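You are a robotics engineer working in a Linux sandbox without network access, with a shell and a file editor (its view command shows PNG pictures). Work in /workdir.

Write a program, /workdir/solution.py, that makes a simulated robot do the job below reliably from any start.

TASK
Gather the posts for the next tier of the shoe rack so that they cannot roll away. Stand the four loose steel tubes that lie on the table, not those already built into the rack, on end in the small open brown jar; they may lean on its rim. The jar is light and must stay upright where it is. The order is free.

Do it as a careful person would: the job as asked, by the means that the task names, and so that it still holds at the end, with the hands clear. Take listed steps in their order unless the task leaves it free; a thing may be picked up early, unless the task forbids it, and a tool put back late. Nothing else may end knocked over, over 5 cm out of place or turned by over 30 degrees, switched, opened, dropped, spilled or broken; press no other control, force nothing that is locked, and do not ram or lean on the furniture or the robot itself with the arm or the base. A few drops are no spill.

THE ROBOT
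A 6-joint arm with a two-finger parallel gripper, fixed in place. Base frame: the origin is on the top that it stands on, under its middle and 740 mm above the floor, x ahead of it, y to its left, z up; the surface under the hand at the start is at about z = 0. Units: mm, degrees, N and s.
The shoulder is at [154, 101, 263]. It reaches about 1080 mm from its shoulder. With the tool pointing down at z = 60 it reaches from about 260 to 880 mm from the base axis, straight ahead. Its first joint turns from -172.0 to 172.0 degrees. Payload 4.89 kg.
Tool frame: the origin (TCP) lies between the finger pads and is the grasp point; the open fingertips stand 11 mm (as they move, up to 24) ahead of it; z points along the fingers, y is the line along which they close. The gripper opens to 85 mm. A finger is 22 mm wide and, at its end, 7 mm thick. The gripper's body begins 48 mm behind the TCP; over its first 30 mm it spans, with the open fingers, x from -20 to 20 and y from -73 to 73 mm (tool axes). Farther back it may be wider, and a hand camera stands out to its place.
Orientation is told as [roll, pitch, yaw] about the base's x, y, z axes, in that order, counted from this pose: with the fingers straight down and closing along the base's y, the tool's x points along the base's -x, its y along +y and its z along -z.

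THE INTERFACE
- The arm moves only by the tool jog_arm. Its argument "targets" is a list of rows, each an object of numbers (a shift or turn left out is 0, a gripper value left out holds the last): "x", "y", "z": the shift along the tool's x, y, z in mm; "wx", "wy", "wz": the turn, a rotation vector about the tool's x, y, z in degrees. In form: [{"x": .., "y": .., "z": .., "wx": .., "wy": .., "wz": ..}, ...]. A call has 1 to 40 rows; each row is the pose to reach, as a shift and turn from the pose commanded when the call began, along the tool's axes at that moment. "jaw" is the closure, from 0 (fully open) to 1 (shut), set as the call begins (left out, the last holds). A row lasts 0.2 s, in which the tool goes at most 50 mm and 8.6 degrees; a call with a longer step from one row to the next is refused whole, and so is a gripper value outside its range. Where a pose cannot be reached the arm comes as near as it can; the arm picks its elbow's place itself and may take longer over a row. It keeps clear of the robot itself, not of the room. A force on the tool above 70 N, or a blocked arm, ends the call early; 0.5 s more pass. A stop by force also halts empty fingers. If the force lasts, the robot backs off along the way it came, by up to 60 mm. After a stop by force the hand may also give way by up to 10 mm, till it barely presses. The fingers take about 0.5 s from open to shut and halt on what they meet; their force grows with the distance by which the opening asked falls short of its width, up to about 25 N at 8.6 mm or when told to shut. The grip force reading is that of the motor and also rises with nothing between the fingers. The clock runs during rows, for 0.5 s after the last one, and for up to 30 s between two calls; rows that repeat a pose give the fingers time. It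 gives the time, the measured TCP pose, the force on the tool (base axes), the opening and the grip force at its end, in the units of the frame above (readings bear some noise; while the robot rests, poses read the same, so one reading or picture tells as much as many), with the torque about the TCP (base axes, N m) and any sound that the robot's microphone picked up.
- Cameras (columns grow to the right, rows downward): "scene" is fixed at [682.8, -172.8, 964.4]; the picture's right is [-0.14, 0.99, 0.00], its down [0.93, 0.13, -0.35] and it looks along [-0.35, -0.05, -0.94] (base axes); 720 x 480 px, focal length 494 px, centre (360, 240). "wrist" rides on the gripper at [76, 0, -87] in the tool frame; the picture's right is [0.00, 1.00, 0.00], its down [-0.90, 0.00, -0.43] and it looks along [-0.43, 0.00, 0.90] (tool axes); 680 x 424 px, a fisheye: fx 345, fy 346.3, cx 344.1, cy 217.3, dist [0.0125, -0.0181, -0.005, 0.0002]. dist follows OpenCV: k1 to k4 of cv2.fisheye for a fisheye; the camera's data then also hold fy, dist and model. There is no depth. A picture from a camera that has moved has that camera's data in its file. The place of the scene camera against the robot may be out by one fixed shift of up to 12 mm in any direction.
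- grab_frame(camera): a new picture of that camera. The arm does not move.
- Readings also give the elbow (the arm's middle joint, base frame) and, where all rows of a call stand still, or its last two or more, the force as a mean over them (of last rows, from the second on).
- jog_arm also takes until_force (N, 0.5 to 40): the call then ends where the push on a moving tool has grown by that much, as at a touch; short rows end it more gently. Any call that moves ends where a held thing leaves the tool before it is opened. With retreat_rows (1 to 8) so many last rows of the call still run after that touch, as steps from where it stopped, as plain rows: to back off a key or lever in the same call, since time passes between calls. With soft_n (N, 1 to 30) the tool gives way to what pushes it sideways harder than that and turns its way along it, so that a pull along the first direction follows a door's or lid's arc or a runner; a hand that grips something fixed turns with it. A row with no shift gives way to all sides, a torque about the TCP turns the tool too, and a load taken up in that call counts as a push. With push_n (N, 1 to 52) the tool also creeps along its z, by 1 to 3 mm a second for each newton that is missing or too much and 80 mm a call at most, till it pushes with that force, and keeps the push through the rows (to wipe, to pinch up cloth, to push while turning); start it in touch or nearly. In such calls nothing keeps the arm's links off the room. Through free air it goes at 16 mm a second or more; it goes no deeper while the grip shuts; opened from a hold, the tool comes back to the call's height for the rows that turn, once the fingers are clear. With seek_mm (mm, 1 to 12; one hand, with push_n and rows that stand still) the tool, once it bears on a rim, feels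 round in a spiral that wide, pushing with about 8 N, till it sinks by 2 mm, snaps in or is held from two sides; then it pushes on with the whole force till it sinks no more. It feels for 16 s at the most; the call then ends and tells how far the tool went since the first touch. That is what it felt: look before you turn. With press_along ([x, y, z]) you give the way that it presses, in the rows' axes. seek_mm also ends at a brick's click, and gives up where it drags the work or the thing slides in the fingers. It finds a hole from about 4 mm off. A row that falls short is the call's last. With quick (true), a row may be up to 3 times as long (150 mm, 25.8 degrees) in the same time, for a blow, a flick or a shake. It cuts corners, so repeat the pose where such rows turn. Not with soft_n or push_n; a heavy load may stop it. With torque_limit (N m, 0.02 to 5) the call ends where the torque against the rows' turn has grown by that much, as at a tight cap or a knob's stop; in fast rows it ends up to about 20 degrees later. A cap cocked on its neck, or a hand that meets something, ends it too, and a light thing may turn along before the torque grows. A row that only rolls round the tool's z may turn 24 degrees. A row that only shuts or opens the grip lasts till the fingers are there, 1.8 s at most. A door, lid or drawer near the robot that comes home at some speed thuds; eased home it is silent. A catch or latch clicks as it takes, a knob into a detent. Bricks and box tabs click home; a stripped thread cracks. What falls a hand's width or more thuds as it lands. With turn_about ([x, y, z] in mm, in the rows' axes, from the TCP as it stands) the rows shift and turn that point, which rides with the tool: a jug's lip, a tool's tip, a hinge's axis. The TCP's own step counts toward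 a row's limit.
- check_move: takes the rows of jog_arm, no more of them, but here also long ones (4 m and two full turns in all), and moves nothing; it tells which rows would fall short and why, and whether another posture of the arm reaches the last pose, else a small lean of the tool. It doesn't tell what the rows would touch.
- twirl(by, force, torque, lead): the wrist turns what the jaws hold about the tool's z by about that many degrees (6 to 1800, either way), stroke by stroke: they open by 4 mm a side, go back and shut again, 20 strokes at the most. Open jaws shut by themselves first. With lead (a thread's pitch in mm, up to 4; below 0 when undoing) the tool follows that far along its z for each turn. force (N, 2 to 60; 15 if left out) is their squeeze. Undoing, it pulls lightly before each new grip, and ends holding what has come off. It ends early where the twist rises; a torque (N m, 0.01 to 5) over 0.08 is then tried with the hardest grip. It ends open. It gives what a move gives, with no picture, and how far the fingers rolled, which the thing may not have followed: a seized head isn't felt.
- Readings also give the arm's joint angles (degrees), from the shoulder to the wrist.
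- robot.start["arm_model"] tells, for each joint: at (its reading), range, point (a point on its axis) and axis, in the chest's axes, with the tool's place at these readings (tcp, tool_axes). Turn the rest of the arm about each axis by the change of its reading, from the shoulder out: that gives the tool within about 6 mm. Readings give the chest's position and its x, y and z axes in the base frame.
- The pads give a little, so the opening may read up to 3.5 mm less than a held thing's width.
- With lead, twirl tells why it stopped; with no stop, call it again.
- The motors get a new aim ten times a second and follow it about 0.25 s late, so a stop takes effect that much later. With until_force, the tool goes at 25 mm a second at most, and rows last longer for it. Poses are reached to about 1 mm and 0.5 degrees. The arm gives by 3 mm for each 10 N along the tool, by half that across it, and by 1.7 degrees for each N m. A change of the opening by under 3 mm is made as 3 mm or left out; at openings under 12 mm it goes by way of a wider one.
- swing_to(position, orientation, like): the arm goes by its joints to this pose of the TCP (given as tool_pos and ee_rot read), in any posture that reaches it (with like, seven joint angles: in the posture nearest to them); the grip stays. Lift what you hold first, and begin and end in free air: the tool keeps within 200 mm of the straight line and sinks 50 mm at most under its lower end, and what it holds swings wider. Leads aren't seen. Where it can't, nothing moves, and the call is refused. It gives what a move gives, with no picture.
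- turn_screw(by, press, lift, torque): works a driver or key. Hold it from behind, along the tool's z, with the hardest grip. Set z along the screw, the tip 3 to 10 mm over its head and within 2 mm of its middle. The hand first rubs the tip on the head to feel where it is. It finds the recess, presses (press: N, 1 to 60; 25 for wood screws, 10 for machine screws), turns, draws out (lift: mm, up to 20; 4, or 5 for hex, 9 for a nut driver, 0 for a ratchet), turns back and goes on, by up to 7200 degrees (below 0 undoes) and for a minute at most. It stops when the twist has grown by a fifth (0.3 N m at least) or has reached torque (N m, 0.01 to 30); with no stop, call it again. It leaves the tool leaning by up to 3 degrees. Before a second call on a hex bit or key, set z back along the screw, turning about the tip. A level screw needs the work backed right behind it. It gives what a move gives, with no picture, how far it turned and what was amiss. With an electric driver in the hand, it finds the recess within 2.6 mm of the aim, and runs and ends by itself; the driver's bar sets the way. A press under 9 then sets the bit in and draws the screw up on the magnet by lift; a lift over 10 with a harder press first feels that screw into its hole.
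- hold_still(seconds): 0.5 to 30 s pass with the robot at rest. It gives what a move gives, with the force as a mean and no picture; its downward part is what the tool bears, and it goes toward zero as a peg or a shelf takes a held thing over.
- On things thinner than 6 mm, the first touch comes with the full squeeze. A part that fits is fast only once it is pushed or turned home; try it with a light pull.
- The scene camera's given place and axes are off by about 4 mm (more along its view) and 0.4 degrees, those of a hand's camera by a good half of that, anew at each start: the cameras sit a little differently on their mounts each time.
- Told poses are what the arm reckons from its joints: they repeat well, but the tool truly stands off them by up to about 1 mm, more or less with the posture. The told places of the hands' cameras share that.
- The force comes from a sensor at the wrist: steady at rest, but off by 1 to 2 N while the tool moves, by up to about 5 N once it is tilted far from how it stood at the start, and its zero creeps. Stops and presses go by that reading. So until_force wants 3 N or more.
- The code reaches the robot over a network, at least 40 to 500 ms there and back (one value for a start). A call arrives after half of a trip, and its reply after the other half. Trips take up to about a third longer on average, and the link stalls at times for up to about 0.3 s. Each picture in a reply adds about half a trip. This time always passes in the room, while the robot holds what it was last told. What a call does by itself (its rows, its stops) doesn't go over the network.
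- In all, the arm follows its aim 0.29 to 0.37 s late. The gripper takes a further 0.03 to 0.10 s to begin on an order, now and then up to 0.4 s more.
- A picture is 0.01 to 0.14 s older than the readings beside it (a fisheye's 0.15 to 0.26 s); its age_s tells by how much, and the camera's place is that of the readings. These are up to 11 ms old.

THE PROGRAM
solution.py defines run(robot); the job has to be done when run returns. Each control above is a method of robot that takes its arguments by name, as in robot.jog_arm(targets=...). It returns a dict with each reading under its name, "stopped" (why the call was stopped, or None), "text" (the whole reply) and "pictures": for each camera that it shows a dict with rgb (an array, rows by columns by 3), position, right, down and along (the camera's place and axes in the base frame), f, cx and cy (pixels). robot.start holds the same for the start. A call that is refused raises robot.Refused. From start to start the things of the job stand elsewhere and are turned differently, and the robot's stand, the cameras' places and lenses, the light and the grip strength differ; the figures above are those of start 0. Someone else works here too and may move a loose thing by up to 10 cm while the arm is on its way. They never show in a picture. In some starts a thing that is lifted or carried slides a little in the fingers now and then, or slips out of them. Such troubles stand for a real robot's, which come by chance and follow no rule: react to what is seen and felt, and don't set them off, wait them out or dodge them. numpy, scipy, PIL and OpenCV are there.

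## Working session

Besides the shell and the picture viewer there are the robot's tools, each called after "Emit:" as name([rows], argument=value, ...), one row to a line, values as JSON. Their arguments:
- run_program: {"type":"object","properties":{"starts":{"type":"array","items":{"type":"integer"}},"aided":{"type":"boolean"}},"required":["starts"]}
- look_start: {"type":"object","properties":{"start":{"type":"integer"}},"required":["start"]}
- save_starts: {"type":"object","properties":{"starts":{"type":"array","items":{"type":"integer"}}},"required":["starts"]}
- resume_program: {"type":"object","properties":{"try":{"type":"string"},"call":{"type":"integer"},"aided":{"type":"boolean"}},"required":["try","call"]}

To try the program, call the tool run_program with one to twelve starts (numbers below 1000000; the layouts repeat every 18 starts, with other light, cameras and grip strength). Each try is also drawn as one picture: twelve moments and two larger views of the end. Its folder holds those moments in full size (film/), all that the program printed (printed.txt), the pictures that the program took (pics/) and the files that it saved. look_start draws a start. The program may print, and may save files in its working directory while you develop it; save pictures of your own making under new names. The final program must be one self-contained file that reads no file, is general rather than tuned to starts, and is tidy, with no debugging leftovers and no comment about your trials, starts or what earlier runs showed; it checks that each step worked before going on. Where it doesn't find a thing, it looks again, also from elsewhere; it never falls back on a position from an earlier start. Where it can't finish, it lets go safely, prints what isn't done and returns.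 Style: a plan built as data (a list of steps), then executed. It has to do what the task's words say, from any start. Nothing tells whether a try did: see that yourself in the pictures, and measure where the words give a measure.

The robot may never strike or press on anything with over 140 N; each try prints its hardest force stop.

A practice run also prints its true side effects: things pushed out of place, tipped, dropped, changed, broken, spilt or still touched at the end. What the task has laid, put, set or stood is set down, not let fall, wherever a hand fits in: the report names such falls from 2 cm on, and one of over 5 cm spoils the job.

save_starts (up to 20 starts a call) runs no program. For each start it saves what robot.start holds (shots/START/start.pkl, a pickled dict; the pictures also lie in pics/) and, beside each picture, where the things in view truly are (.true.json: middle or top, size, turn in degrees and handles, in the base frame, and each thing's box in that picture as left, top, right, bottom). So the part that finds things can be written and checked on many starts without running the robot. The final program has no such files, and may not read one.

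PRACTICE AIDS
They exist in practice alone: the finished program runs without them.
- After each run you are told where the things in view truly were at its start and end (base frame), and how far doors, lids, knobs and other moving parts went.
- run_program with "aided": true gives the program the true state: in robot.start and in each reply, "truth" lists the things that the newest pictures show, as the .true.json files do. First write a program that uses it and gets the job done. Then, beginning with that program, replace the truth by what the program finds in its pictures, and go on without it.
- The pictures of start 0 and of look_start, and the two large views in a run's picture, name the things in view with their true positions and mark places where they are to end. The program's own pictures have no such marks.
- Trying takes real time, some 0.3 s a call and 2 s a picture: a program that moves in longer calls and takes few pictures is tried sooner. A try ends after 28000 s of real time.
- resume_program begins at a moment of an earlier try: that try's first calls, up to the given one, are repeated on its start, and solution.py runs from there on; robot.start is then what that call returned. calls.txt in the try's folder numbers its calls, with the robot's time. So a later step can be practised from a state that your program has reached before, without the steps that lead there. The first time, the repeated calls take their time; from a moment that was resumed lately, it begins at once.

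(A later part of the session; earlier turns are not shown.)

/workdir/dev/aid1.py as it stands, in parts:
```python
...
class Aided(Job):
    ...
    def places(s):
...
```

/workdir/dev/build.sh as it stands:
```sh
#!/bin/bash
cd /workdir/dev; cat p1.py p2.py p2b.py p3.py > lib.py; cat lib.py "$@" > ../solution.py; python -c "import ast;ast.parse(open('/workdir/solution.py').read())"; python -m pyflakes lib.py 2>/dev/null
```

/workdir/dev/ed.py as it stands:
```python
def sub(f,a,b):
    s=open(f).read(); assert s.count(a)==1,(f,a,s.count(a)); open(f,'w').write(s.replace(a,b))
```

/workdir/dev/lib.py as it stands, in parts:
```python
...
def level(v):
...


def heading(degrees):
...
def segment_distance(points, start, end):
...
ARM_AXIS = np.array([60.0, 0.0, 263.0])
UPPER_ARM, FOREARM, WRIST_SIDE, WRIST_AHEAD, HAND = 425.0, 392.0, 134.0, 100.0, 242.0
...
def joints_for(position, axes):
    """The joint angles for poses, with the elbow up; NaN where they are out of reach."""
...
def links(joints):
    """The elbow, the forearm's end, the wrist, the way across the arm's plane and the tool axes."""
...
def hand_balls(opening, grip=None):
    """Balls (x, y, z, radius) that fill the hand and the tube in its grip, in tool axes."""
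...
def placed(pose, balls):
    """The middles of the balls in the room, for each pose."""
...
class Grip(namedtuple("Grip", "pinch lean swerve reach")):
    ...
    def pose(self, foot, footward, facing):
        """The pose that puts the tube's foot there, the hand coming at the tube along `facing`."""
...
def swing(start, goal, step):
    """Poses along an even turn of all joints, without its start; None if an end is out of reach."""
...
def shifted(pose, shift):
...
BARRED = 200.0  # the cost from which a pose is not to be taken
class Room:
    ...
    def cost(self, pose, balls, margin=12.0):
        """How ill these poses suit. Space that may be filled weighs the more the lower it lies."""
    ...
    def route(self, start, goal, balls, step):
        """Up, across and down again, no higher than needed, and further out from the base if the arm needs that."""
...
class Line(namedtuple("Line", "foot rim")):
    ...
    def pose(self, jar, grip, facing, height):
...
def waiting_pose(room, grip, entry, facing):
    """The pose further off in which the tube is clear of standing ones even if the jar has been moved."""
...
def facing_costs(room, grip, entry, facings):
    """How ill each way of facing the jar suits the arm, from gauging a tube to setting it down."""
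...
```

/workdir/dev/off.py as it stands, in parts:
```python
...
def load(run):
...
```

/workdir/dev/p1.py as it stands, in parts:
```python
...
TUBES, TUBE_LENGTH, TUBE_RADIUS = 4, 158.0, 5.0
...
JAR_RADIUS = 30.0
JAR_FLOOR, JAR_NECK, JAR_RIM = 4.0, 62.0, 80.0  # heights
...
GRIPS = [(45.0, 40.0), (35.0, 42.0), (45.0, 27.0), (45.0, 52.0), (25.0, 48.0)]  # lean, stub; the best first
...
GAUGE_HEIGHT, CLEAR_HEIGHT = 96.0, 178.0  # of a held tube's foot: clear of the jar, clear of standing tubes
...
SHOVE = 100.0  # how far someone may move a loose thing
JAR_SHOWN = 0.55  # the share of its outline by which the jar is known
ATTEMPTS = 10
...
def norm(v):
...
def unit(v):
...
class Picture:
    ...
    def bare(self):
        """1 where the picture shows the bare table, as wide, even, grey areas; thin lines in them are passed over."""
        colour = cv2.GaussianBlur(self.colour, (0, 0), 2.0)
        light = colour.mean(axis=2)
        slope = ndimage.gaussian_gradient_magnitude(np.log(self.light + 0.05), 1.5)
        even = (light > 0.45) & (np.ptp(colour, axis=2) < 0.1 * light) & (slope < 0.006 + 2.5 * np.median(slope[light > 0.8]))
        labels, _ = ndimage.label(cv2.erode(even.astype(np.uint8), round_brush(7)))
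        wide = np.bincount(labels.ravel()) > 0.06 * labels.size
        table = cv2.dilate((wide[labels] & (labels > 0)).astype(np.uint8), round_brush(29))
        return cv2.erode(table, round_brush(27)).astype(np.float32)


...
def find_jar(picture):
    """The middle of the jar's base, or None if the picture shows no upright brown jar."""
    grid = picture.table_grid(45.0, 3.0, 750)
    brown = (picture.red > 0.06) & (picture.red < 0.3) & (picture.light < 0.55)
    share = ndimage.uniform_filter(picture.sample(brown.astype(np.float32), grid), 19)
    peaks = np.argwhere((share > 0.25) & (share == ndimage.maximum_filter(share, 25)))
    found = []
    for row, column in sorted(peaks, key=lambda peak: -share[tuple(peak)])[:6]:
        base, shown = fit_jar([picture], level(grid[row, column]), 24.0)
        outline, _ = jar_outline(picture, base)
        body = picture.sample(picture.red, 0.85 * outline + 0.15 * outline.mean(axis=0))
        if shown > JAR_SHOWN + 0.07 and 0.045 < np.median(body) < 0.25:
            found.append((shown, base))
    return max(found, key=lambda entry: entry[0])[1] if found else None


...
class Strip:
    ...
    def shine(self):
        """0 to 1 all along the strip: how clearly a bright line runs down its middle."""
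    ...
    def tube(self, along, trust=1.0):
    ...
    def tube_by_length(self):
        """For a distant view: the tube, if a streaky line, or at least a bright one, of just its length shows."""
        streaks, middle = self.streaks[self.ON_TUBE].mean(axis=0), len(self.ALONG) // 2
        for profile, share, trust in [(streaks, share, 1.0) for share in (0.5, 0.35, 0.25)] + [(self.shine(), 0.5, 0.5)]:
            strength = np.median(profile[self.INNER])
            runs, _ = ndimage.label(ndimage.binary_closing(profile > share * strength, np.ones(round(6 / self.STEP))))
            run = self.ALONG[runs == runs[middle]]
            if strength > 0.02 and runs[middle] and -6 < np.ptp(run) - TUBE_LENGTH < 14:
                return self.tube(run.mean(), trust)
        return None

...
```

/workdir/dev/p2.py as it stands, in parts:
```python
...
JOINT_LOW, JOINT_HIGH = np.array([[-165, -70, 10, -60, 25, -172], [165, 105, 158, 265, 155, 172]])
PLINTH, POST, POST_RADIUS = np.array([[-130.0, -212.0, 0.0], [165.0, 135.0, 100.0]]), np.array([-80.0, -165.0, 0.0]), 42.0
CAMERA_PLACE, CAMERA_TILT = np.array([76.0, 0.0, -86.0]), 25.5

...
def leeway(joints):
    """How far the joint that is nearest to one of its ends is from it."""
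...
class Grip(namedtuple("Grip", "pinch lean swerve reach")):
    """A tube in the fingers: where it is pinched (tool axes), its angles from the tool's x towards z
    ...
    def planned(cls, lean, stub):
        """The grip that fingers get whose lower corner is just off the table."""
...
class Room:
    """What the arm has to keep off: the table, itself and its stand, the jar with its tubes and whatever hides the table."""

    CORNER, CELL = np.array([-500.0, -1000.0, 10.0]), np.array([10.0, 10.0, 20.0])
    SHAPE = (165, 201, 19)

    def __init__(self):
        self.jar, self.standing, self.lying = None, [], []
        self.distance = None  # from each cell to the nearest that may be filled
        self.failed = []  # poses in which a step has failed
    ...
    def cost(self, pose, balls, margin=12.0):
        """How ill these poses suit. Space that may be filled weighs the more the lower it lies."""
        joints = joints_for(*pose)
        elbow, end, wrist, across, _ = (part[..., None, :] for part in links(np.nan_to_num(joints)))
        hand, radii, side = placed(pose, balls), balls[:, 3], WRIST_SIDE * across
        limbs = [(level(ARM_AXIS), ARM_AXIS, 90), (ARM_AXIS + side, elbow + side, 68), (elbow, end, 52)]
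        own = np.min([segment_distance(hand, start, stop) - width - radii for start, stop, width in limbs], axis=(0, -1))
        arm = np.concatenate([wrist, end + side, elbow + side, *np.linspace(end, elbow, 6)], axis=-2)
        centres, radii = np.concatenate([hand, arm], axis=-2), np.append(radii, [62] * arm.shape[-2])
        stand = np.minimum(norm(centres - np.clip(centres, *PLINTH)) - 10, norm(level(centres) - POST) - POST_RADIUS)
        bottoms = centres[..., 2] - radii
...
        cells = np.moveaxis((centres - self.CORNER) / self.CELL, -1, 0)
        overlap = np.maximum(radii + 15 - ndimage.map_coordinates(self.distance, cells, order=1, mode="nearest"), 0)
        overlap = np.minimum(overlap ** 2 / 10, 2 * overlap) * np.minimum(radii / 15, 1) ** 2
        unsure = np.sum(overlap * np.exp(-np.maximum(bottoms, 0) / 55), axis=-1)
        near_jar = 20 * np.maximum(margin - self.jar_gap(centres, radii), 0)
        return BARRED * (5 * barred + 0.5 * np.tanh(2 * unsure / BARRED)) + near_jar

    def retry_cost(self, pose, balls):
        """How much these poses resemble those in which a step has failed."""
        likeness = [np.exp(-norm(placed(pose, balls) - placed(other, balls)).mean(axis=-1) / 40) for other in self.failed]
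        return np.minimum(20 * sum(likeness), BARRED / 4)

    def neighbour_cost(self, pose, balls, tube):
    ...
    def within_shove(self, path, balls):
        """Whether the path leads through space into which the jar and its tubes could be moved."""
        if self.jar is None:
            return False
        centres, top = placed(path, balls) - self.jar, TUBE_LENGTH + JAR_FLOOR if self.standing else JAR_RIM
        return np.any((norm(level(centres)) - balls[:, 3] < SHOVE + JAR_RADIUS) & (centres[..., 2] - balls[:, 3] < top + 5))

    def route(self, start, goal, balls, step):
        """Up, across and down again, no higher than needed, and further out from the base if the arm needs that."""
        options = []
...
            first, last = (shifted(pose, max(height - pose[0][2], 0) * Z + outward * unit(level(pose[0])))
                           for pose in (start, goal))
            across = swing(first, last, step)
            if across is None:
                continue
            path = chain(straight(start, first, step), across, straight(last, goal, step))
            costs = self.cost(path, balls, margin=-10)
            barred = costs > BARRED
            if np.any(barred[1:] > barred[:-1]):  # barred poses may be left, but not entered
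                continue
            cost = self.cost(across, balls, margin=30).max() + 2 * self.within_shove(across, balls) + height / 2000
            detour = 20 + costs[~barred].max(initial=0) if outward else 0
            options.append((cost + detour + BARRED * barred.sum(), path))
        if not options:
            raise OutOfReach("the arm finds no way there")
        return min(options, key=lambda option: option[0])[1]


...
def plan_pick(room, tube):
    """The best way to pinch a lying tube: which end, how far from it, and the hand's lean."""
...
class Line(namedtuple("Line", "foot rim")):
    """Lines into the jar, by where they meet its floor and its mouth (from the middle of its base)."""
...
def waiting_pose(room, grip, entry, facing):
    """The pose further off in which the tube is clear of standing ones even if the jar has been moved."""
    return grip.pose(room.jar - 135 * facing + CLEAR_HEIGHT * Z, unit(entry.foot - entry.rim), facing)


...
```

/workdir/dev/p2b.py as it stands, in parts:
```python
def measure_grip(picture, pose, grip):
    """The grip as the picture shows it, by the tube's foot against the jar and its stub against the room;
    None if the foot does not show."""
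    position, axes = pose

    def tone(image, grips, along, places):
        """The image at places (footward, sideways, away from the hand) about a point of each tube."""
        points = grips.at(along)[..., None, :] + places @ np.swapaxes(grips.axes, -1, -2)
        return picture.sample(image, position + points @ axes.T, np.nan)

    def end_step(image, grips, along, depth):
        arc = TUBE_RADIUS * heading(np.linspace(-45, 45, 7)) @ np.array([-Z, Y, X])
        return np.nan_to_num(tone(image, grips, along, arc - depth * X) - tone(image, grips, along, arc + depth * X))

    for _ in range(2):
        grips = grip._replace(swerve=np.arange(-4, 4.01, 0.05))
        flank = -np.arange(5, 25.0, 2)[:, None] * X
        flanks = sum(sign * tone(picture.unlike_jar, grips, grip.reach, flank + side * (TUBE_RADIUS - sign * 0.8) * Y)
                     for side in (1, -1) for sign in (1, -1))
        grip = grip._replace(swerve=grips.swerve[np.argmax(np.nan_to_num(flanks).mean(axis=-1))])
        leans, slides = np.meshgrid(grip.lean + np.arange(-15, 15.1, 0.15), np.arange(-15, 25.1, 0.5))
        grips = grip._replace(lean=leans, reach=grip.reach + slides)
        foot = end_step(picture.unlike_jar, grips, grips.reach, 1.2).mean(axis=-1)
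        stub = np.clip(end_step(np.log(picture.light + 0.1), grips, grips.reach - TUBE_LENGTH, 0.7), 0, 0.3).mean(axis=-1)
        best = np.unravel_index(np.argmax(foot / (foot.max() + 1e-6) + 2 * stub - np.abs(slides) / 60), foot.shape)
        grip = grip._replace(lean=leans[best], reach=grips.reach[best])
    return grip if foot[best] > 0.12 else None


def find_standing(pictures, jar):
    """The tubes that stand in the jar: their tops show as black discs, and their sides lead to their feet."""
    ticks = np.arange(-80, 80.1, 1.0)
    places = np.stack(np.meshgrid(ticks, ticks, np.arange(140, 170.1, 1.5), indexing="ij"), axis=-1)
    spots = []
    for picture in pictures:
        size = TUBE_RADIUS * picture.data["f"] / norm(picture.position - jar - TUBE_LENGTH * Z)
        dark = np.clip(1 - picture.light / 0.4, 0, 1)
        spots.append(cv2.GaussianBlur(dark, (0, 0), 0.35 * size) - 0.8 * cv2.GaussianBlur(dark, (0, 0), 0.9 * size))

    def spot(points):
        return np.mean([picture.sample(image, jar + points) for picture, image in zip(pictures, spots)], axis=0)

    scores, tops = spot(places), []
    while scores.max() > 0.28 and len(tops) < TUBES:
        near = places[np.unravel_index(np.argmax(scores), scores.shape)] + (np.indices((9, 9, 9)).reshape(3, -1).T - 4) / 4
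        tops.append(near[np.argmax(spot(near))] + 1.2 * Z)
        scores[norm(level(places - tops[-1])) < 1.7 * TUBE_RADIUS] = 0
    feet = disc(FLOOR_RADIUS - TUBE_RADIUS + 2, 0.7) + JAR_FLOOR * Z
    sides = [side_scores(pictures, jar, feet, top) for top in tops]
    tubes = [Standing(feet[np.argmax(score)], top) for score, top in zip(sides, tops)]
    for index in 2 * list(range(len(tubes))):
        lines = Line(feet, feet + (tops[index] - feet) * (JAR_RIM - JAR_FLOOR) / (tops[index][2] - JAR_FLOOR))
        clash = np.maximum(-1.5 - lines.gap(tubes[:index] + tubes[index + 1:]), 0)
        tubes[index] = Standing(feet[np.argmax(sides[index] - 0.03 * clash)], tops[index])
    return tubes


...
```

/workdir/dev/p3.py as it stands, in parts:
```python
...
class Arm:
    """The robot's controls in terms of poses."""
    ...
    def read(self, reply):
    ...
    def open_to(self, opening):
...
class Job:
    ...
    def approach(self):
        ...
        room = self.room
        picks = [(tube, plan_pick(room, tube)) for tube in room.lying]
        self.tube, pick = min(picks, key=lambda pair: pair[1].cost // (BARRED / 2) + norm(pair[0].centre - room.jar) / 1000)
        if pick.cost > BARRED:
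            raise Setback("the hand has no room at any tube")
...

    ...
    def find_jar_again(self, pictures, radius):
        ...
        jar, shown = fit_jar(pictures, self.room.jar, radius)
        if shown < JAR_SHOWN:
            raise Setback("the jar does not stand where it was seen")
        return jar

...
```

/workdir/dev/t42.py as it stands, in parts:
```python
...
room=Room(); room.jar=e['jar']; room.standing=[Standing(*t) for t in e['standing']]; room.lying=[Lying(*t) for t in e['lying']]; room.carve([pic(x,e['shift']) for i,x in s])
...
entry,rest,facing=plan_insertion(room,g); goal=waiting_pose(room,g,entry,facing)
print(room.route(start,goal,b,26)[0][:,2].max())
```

```bash
cd /workdir/dev; cat >> t42.py <<'E'
F=heading(np.arange(0,360,10.)); C=facing_costs(room,g,entry,F)
for f,c in zip(F,C):
    if c>BARRED: continue
    goal=waiting_pose(room,g,entry,f)
    try: r=int(room.route(start,goal,b,26)[0][:,2].max())
    except OutOfReach: r=None
    print(f[:2],int(c),joints_for(*goal).astype(int),int(room.cost(goal,b,-10)),r)
E
python t42.py | tail -n +3
```

```text
[0.6 0.8] 4 [ -95    3  111   67   62 -158] 0 345
[0.5 0.9] 11 [ -89    9  104   65   64 -162] 0 345
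[0.3 0.9] 19 [ -84   14   98   63   67 -166] 0 345
[0.2 1. ] 26 [ -78   18   91   61   70 -170] 0 345
[-0.6  0.8] 30 [-53  31  70  56  86 171] 0 310
[-0.8  0.6] 22 [-48  31  69  56  90 167] 0 310
[-0.9  0.5] 14 [-44  31  70  58  93 164] 0 304
[-0.9  0.3] 7 [-39  30  71  60  97 160] 0 305
[-1.   0.2] 0 [-34  28  74  63 100 156] 0 305
[-1.  0.] 0 [-30  25  77  66 104 152] 0 305
[-1.  -0.2] 0 [-26  22  82  70 108 147] 0 306
[-0.9 -0.3] 0 [-22  18  88  75 111 142] 0 306
[-0.9 -0.5] 0 [-18  14  94  81 115 137] 0 None
[-0.8 -0.6] 0 [-14   9 101  87 118 131] 0 None
[-0.6 -0.8] 0 [-10   4 108  93 121 124] 0 None
[-0.5 -0.9] 0 [ -7  -1 115 100 124 117] 0 None
[-0.3 -0.9] 2 [ -5  -7 123 108 126 108] 0 None
[-0.2 -1. ] 12 [ -3 -14 131 117 128  97] 0 None
[-0. -1.] 22 [ -3 -21 139 126 128  85] 0 None
```

```bash
cd /workdir/dev; cat > t43.py <<'E'
exec(open('t42.py').read().split('print(room.route')[0].replace('print(','(lambda *a,**k:0)('))
for f in (heading(215.),heading(250.)):
  goal=waiting_pose(room,g,entry,f)
  for h in (310,450):
    first,last=(shifted(p,max(h-p[0][2],0)*Z) for p in (start,goal)); P=swing(first,last,26)
    J=joints_for(*P); elbow,end,wrist,across,_=(x[...,None,:] for x in links(J)); hand=placed(P,b); side=WRIST_SIDE*across
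    D=np.array([segment_distance(hand,s,t)-w-b[:,3] for s,t,w in [(level(ARM_AXIS),ARM_AXIS,90),(ARM_AXIS+side,elbow+side,68),(elbow,end,52)]])
    i=np.unravel_index(np.argmin(D),D.shape); print(h,D[i].round(),'limb',i[0],J[i[1]].round(),b[i[2]],(room.cost(P,b,-10)>200).sum(),room.cost(P,b,-10).max())
E
python t43.py
```

```text
310 4.0 limb 2 [-22.   9. 108. 107. 132. -47.] [  83.    0. -101.   22.] 3 1000.0
450 4.0 limb 2 [-22.   4.  93.  86. 132. -47.] [  83.    0. -101.   22.] 3 1000.0
310 1.0 limb 2 [-20.   6. 112. 111. 133. -47.] [  83.    0. -101.   22.] 6 1000.0
450 1.0 limb 2 [-20.  -0.  97.  90. 133. -47.] [  83.    0. -101.   22.] 6 1000.0
```

```bash
cd /workdir/dev; cat > e6.py <<'E'

def run(robot):
    import pickle
    arm=Arm(robot); rng=np.random.default_rng(0); b=hand_balls(10); out=[]
    arm.open_to(10)
    p,R=arm.pose; j0=joints_for(p,R)
    while len(out)<160:
        j=np.array([j0[0],rng.uniform(-10,40),rng.uniform(70,150),0,rng.uniform(25,158),rng.uniform(-170,170)]); j[3]=j[1]+j[2]-rng.uniform(-70,70)
        elbow,end,wrist,across,axes=links(j); pose=(wrist+HAND*axes[:,2],axes); hand=placed(pose,b); side=WRIST_SIDE*across
        if pose[0][2]<60: continue
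        D=np.array([segment_distance(hand,s,t)-w-b[:,3] for s,t,w in [(level(ARM_AXIS),ARM_AXIS,90),(ARM_AXIS+side,elbow+side,68),(elbow,end,52)]])
        i=np.unravel_index(np.argmin(D),D.shape)
        if not -35<D[i]<8: continue
        pos,ax=swing(arm.pose,pose,42); pos,ax=pos[-39:],ax[-39:]
        rows=np.hstack([(pos-p)@R,Rotation.from_matrix(R.T@ax).as_rotvec(degrees=True)]).tolist()
        try: t=robot.check_move(targets=[dict(zip(("x","y","z","wx","wy","wz"),row)) for row in rows])['text']
        except robot.Refused as e: t='refused'
        out.append((D[i],i[0],b[i[1]],j,len(rows),t))
    pickle.dump(out,open('own.pkl','wb'))
E
./build.sh e6.py
```

```text
(no output)
```

Emit:
run_program(starts=[0], aided=true)

```text
start 0: the program ran to its end; ended at 24 s after 161 calls; force stops 0; side effects: none; picture: runs/019_start0/film.png
truly, at the start (base frame, mm): loose steel tube middle [537.0, -15.0, 5.0], turned -45.0 degrees; brown jar middle [395.0, -442.0, 40.0], turned 168.0 degrees; loose steel tube middle [579.0, -57.0, 5.0], turned -45.0 degrees; loose steel tube middle [622.0, -99.0, 5.0], turned -45.0 degrees; loose steel tube middle [551.0, -297.0, 5.0], turned -45.0 degrees; phone middle [684.0, -193.0, 50.0], turned -84.0 degrees; flat side panel middle [421.0, 24.0, 0.0], its own corners [[305.0, -10.0, 0.0], [383.0, -91.0, 0.0], [538.0, 59.0, 0.0], [460.0, 139.0, 0.0]], 100% lying open; flask cup middle [794.0, -429.0, 232.0], turned -25.0 degrees; flat side panel middle [470.0, 62.0, 1.0], its own corners [[353.0, 32.0, 1.0], [427.0, -51.0, 1.0], [588.0, 91.0, 0.0], [514.0, 175.0, 0.0]], 100% lying open; mate cup middle [725.0, -360.0, 49.0], turned -45.0 degrees; carton lid middle [793.0, -180.0, 55.0],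 turned to -0.0 degrees (shut 0.0, open 170.0)
truly, at the end (base frame, mm): loose steel tube middle [537.0, -15.0, 5.0], turned -45.0 degrees; brown jar middle [395.0, -442.0, 40.0], turned 168.0 degrees; loose steel tube middle [579.0, -57.0, 5.0], turned -45.0 degrees; loose steel tube middle [622.0, -99.0, 5.0], turned -45.0 degrees; loose steel tube middle [551.0, -297.0, 5.0], turned -45.0 degrees; phone middle [684.0, -193.0, 50.0], turned -84.0 degrees; flat side panel middle [421.0, 24.0, 0.0], its own corners [[305.0, -10.0, 0.0], [383.0, -91.0, 0.0], [538.0, 59.0, 0.0], [460.0, 139.0, 0.0]], 100% lying open; flask cup middle [794.0, -429.0, 232.0], turned -25.0 degrees; flat side panel middle [470.0, 62.0, 1.0], its own corners [[353.0, 32.0, 1.0], [427.0, -51.0, 1.0], [588.0, 91.0, 0.0], [514.0, 175.0, 0.0]], 100% lying open; mate cup middle [725.0, -360.0, 49.0], turned -45.0 degrees; carton lid middle [793.0, -180.0, 55.0], turned to -0.0 degrees (shut 0.0, open 170.0)
truly, parts that move: carton lid turns from 0 (shut) to 170 (open) degrees: -0 at the start, -0 to -0 on the way, -0 at the end
```

```bash
cd /workdir/dev; python - <<'E'
from off import *
import re
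O=pickle.load(open(sorted(glob.glob('/workdir/runs/*/own.pkl'))[-1],'rb'))
for limb in (0,1,2):
    ok=[];bad=[]
    for d,l,b,j,n,t in O:
        if l!=limb or t=='refused': continue
        m=re.match(r'would fall short: row ([\d, ]+)',t); last=bool(m) and int(m.group(1).strip().split(',')[-1])==n
        (bad if last else ok).append(int(d))
    print(limb,'ok',sorted(ok),'bad',sorted(bad))
for d,l,b,j,n,t in sorted(O,key=lambda o:-o[0]):
    if 'short' in t and d>-8: print(int(d),l,b,j.round(),n,t[:130])
E
```

```text
0 ok [-2, 1, 7] bad [-34, -33, -29, -18, -17, -9, 1]
1 ok [] bad [2, 7]
2 ok [-34, -34, -33, -33, -32, -32, -31, -30, -30, -27, -26, -25, -25, -25, -24, -23, -22, -22, -22, -22, -21, -20, -20, -19, -19, -18, -18, -18, -16, -16, -15, -15, -15, -13, -13, -13, -13, -13, -13, -13, -13, -13, -13, -12, -12, -11, -11, -11, -11, -11, -11, -10, -10, -10, -9, -9, -8, -8, -8, -8, -7, -7, -6, -5, -5, -5, -4, -4, -4, -4, -3, -3, -3, -3, -2, -2, -2, -1, -1, -1, 0, 0, 0, 0, 0, 0, 0, 0, 1, 1, 1, 1, 1, 2, 2, 2, 2, 2, 2, 2, 3, 3, 3, 3, 3, 4, 4, 4, 4, 4, 4, 4, 5, 5, 5, 5, 6, 6, 6, 6, 6, 6, 6, 7, 7, 7, 7, 7, 7, 7, 7, 7, 7, 7, 7, 7] bad [-4, 1, 1, 1, 2, 2, 2, 3, 3, 5, 5, 7]
7 2 [ -40.   12. -112.   18.] [-43.  -8. 123. 105. 152. 166.] 31 would fall short: row 28, 29, 30, 31 (row 28: joint 6 at its end (1 is at the shoulder); short by 2.0 mm and 30.0 degrees; another
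7 1 [ 7.5  8.7 20.5  3.7] [ -43.   -9.  137.   64.   76. -138.] 16 would fall short: row 16 (row 16: the arm would meet the robot's body; short by 23.0 mm and 7.0 degrees; no clear posture reaches 
5 2 [ -40.   12. -112.   18.] [-43.  28. 137. 164. 155. 154.] 30 would fall short: row 28, 29, 30 (row 28: joint 6 at its end (1 is at the shoulder); short by 2.0 mm and 28.0 degrees; another pos
5 2 [ -40.   12. -112.   18.] [-43.  20.  72. 145. 154. 170.] 36 would fall short: row 27, 28, 29, 30, 31, 32, 33, 34, 35, 36 (row 27: joint 3 at its end (1 is at the shoulder); short by 7.0 mm a
3 2 [ -40.  -12. -112.   18.] [-43.  11. 120. 136. 157. 153.] 30 would fall short: row 28, 29, 30 (row 28: joint 6 at its end (1 is at the shoulder); short by 3.0 mm and 26.0 degrees; another pos
3 2 [ -40.  -12. -112.   18.] [-43.   2. 112. 143. 156. 145.] 31 would fall short: row 28, 29, 30, 31 (row 28: joint 6 at its end (1 is at the shoulder); short by 3.0 mm and 31.0 degrees; another
2 1 [  83.    0. -101.   22.] [-43.  -9. 150.  92.  70. -16.] 10 would fall short: row 10 (row 10: the arm would meet the robot's body; short by 15.0 mm and 3.0 degrees; no clear posture reaches 
2 2 [ -40.  -12. -112.   18.] [-43.  -4. 117. 172. 158. 150.] 35 would fall short: row 28, 29, 30, 31, 32, 33, 34, 35 (row 28: joint 6 at its end (1 is at the shoulder); short by 2.0 mm and 39.0 
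2 2 [ -40.   12. -112.   18.] [-43.  -8.  86.  59. 157. 160.] 30 would fall short: row 29, 30 (row 29: joint 6 at its end (1 is at the shoulder); short by 3.0 mm and 20.0 degrees; another posture
2 2 [ -40.  -12. -112.   18.] [-43.   6.  82. 118. 157. 143.] 31 would fall short: row 28, 29, 30, 31 (row 28: joint 6 at its end (1 is at the shoulder); short by 2.0 mm and 32.0 degrees; another
1 0 [ 7.5  8.7 20.5  3.7] [-43.   8. 145.  96. 122. -16.] 10 would fall short: row 10 (row 10: the arm would meet the robot's body; short by 5.0 mm and 1.0 degrees; no clear posture reaches t
1 2 [ -40.   12. -112.   18.] [-43.   5. 111. 148. 157. 160.] 34 would fall short: row 28, 29, 30, 31, 32, 33, 34 (row 28: joint 6 at its end (1 is at the shoulder); short by 3.0 mm and 35.0 degr
1 2 [ -40.   12. -112.   18.] [-43.  35. 105. 120. 157. 165.] 30 would fall short: row 28, 29, 30 (row 28: joint 6 at its end (1 is at the shoulder); short by 2.0 mm and 23.0 degrees; another pos
1 2 [ -40.  -12. -112.   18.] [-43.  11. 129. 175. 157. 136.] 30 would fall short: row 28, 29, 30 (row 28: joint 6 at its end (1 is at the shoulder); short by 2.0 mm and 30.0 degrees; another pos
-4 2 [ -7. -56. -68.  16.] [-43.   9.  72.  13. 150.  93.] 19 would fall short: row 19 (row 19: the arm would meet the robot's body; short by 18.0 mm and 5.0 degrees; no clear posture reaches 
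```

```bash
cd /workdir/dev; python - <<'E'
from ed import sub
sub('p2.py','''            if np.any(barred[1:] > barred[:-1]):  # barred poses may be left, but not entered
                continue
''','')
sub('p2.py','[(level(ARM_AXIS), ARM_AXIS, 90), (ARM_AXIS + side, elbow + side, 68), (elbow, end, 52)]','[(level(ARM_AXIS), ARM_AXIS, 98), (ARM_AXIS + side, elbow + side, 76), (elbow, end, 43)]')
sub('p2.py','''    """The pose further off in which the tube is clear of standing ones even if the jar has been moved."""
    return grip.pose(room.jar - 135 * facing + CLEAR_HEIGHT * Z, unit(entry.foot - entry.rim), facing)
''','''    """The pose further off in which the camera sees the jar, and the tube clears it, even if it has been moved."""
    stooping = grip._replace(lean=max(grip.lean, 45.0))
    return stooping.pose(room.jar - 135 * facing + CLEAR_HEIGHT * Z, unit(entry.foot - entry.rim), facing)
''')
sub('p1.py','JAR_SHOWN = 0.55  # the share of its outline by which the jar is known','JAR_SHOWN, JAR_STILL_SHOWN = 0.62, 0.52  # the share of its outline by which the jar is found, and found again')
sub('p1.py','shown > JAR_SHOWN + 0.07 and','shown > JAR_SHOWN and')
sub('p3.py','if shown < JAR_SHOWN:','if shown < JAR_STILL_SHOWN:')
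E
./build.sh; python t43.py; python t42.py | tail -n +3 | awk '{print $NF}' | tr '\n' ' '; cat > t44.py <<'E'
from off import *
room=Room(); room.jar=np.array([450.,0,0])
for lean,stub in GRIPS:
    g=Grip.planned(lean,stub); row=[]
    for tilt in (-12,0,12):
        entry=Line(JAR_FLOOR*Z,JAR_RIM*Z+tilt*X); p,R=waiting_pose(room,g,entry,X); cam=p+R@CAMERA_PLACE
        el=lambda q:np.degrees(np.arctan2((R.T@(q-cam))[2],(R.T@(q-cam))[0]))-90-CAMERA_TILT
        row.append((int(el(room.jar+40*Z)),int(el(room.jar+40*Z-100*X)),(p+R@g.foot-room.jar)[[0,2]].astype(int).tolist()))
    print(lean,stub,row)
E
python t44.py
```

```text
310 4.0 limb 2 [-22.   9. 108. 107. 132. -47.] [  83.    0. -101.   22.] 0 0.0
450 4.0 limb 2 [-22.   4.  93.  86. 132. -47.] [  83.    0. -101.   22.] 0 0.0
310 1.0 limb 2 [-20.   6. 112. 111. 133. -47.] [  83.    0. -101.   22.] 0 0.0
450 1.0 limb 2 [-20.  -0.  97.  90. 133. -47.] [  83.    0. -101.   22.] 0 0.0
345 345 345 345 310 310 304 305 305 305 306 306 306 306 306 306 306 306 305 45.0 40.0 [(-30, -42, [-135, 178]), (-25, -38, [-135, 178]), (-21, -34, [-135, 178])]
35.0 42.0 [(-29, -42, [-155, 176]), (-25, -38, [-155, 179]), (-20, -34, [-154, 182])]
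45.0 27.0 [(-31, -43, [-135, 177]), (-27, -39, [-135, 177]), (-22, -36, [-135, 178])]
45.0 52.0 [(-29, -41, [-135, 177]), (-24, -37, [-135, 178]), (-19, -33, [-135, 178])]
25.0 48.0 [(-29, -41, [-173, 178]), (-24, -37, [-172, 184]), (-20, -33, [-171, 190])]
```

```bash
cd /workdir/dev; ./build.sh; awk 'length>120{print FILENAME": "FNR": "length}' p1.py p2.py p2b.py p3.py; python -m pyflakes lib.py; for n in $(grep -oE "^(def|class) [A-Za-z_]+|^    def [a-z_]+" lib.py | awk '{print $NF}' | sort -u); do c=$(grep -cw $n lib.py); [ $c -lt 2 ] && echo unused $n; done; for n in $(grep -oE "\b[A-Z][A-Z_]{2,}\b" lib.py | sort -u); do c=$(grep -ow $n lib.py | wc -l); [ $c -lt 2 ] && echo once $n; done; sed -n '/def route/,/return min(options/p' p2.py
```

```text
p1.py: 177: 126
p1.py: 312: 121
p2.py: 8: 122
p2.py: 139: 125
p2.py: 177: 121
p2.py: 182: 122
p2.py: 192: 122
p2.py: 206: 124
p2b.py: 26: 122
p2b.py: 47: 123
p3.py: 171: 124
once INTER_LINEAR
once MORPH_ELLIPSE
once TCP
    def route(self, start, goal, balls, step):
        """Up, across and down again, no higher than needed, and further out from the base if the arm needs that."""
        options = []
        for outward, height in product((0, 120, 240), range(100, 521, 35)):
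            first, last = (shifted(pose, max(height - pose[0][2], 0) * Z + outward * unit(level(pose[0])))
                           for pose in (start, goal))
            across = swing(first, last, step)
            if across is None:
                continue
            path = chain(straight(start, first, step), across, straight(last, goal, step))
            costs = self.cost(path, balls, margin=-10)
            barred = costs > BARRED
            cost = self.cost(across, balls, margin=30).max() + 2 * self.within_shove(across, balls) + height / 2000
            detour = 20 + costs[~barred].max(initial=0) if outward else 0
            options.append((cost + detour + BARRED * barred.sum(), path))
        if not options:
            raise OutOfReach("the arm finds no way there")
        return min(options, key=lambda option: option[0])[1]
python3.13: No module named pyflakes
```

```bash
cd /workdir/dev; python - <<'E'
from ed import sub
sub('p1.py','''        even = (light > 0.45) & (np.ptp(colour, axis=2) < 0.1 * light) & (slope < 0.006 + 2.5 * np.median(slope[light > 0.8]))
''','''        grain = np.median(slope[light > 0.8])
        even = (light > 0.45) & (np.ptp(colour, axis=2) < 0.1 * light) & (slope < 0.006 + 2.5 * grain)
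''')
sub('p1.py','''        for profile, share, trust in [(streaks, share, 1.0) for share in (0.5, 0.35, 0.25)] + [(self.shine(), 0.5, 0.5)]:
''','''        readings = [(streaks, 0.5, 1.0), (streaks, 0.35, 1.0), (streaks, 0.25, 1.0), (self.shine(), 0.5, 0.5)]
        for profile, share, trust in readings:
''')
sub('p2.py','''PLINTH, POST, POST_RADIUS = np.array([[-130.0, -212.0, 0.0], [165.0, 135.0, 100.0]]), np.array([-80.0, -165.0, 0.0]), 42.0
''','''PLINTH = np.array([[-130.0, -212.0, 0.0], [165.0, 135.0, 100.0]])  # two corners of the robot's own stand
POST, POST_RADIUS = np.array([-80.0, -165.0, 0.0]), 42.0  # on that stand
''')
sub('p2.py','''    """What the arm has to keep off: the table, itself and its stand, the jar with its tubes and whatever hides the table."""''','''    """What the arm has to keep off: itself, its stand, the table, whatever hides that, and the jar with its tubes."""''')
sub('p2.py','''        own = np.min([segment_distance(hand, start, stop) - width - radii for start, stop, width in limbs], axis=(0, -1))
''','''        own = np.min([segment_distance(hand, *ends) - width - radii for *ends, width in limbs], axis=(0, -1))
''')
sub('p2.py','''        barred = (leeway(joints) <= 0) | (np.minimum(own, (stand - radii).min(axis=-1)) < 5) | (bottoms.min(axis=-1) < -4)
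''','''        barred = (leeway(joints) <= 0) | (own < 5) | np.any((stand - radii < 5) | (bottoms < -4), axis=-1)
''')
sub('p2.py','''        likeness = [np.exp(-norm(placed(pose, balls) - placed(other, balls)).mean(axis=-1) / 40) for other in self.failed]
        return np.minimum(20 * sum(likeness), BARRED / 4)
''','''        distances = [norm(placed(pose, balls) - placed(other, balls)).mean(axis=-1) for other in self.failed]
        return np.minimum(sum(20 * np.exp(-distance / 40) for distance in distances), BARRED / 4)
''')
sub('p2.py','''        return np.any((norm(level(centres)) - balls[:, 3] < SHOVE + JAR_RADIUS) & (centres[..., 2] - balls[:, 3] < top + 5))
''','''        radii = balls[:, 3]
        return np.any((norm(level(centres)) - radii < SHOVE + JAR_RADIUS) & (centres[..., 2] - radii < top + 5))
''')
sub('p2b.py','''        stub = np.clip(end_step(np.log(picture.light + 0.1), grips, grips.reach - TUBE_LENGTH, 0.7), 0, 0.3).mean(axis=-1)
''','''        stub = end_step(np.log(picture.light + 0.1), grips, grips.reach - TUBE_LENGTH, 0.7).clip(0, 0.3).mean(axis=-1)
''')
sub('p2b.py','''    scores, tops = spot(places), []
    while scores.max() > 0.28 and len(tops) < TUBES:
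        near = places[np.unravel_index(np.argmax(scores), scores.shape)] + (np.indices((9, 9, 9)).reshape(3, -1).T - 4) / 4
''','''    scores, tops, nudges = spot(places), [], (np.indices((9, 9, 9)).reshape(3, -1).T - 4) / 4
    while scores.max() > 0.28 and len(tops) < TUBES:
        near = places[np.unravel_index(np.argmax(scores), scores.shape)] + nudges
''')
sub('p3.py','''        picks = [(tube, plan_pick(room, tube)) for tube in room.lying]
        self.tube, pick = min(picks, key=lambda pair: pair[1].cost // (BARRED / 2) + norm(pair[0].centre - room.jar) / 1000)
''','''        nearest_first = sorted(room.lying, key=lambda tube: norm(tube.centre - room.jar))
        picks = [(tube, plan_pick(room, tube)) for tube in nearest_first]
        self.tube, pick = min(picks, key=lambda pair: pair[1].cost // (BARRED / 2))
''')
E
./build.sh log.py; awk 'length>120{print FILENAME": "FNR": "length}' p1.py p2.py p2b.py p3.py
```

```text
(no output)
```

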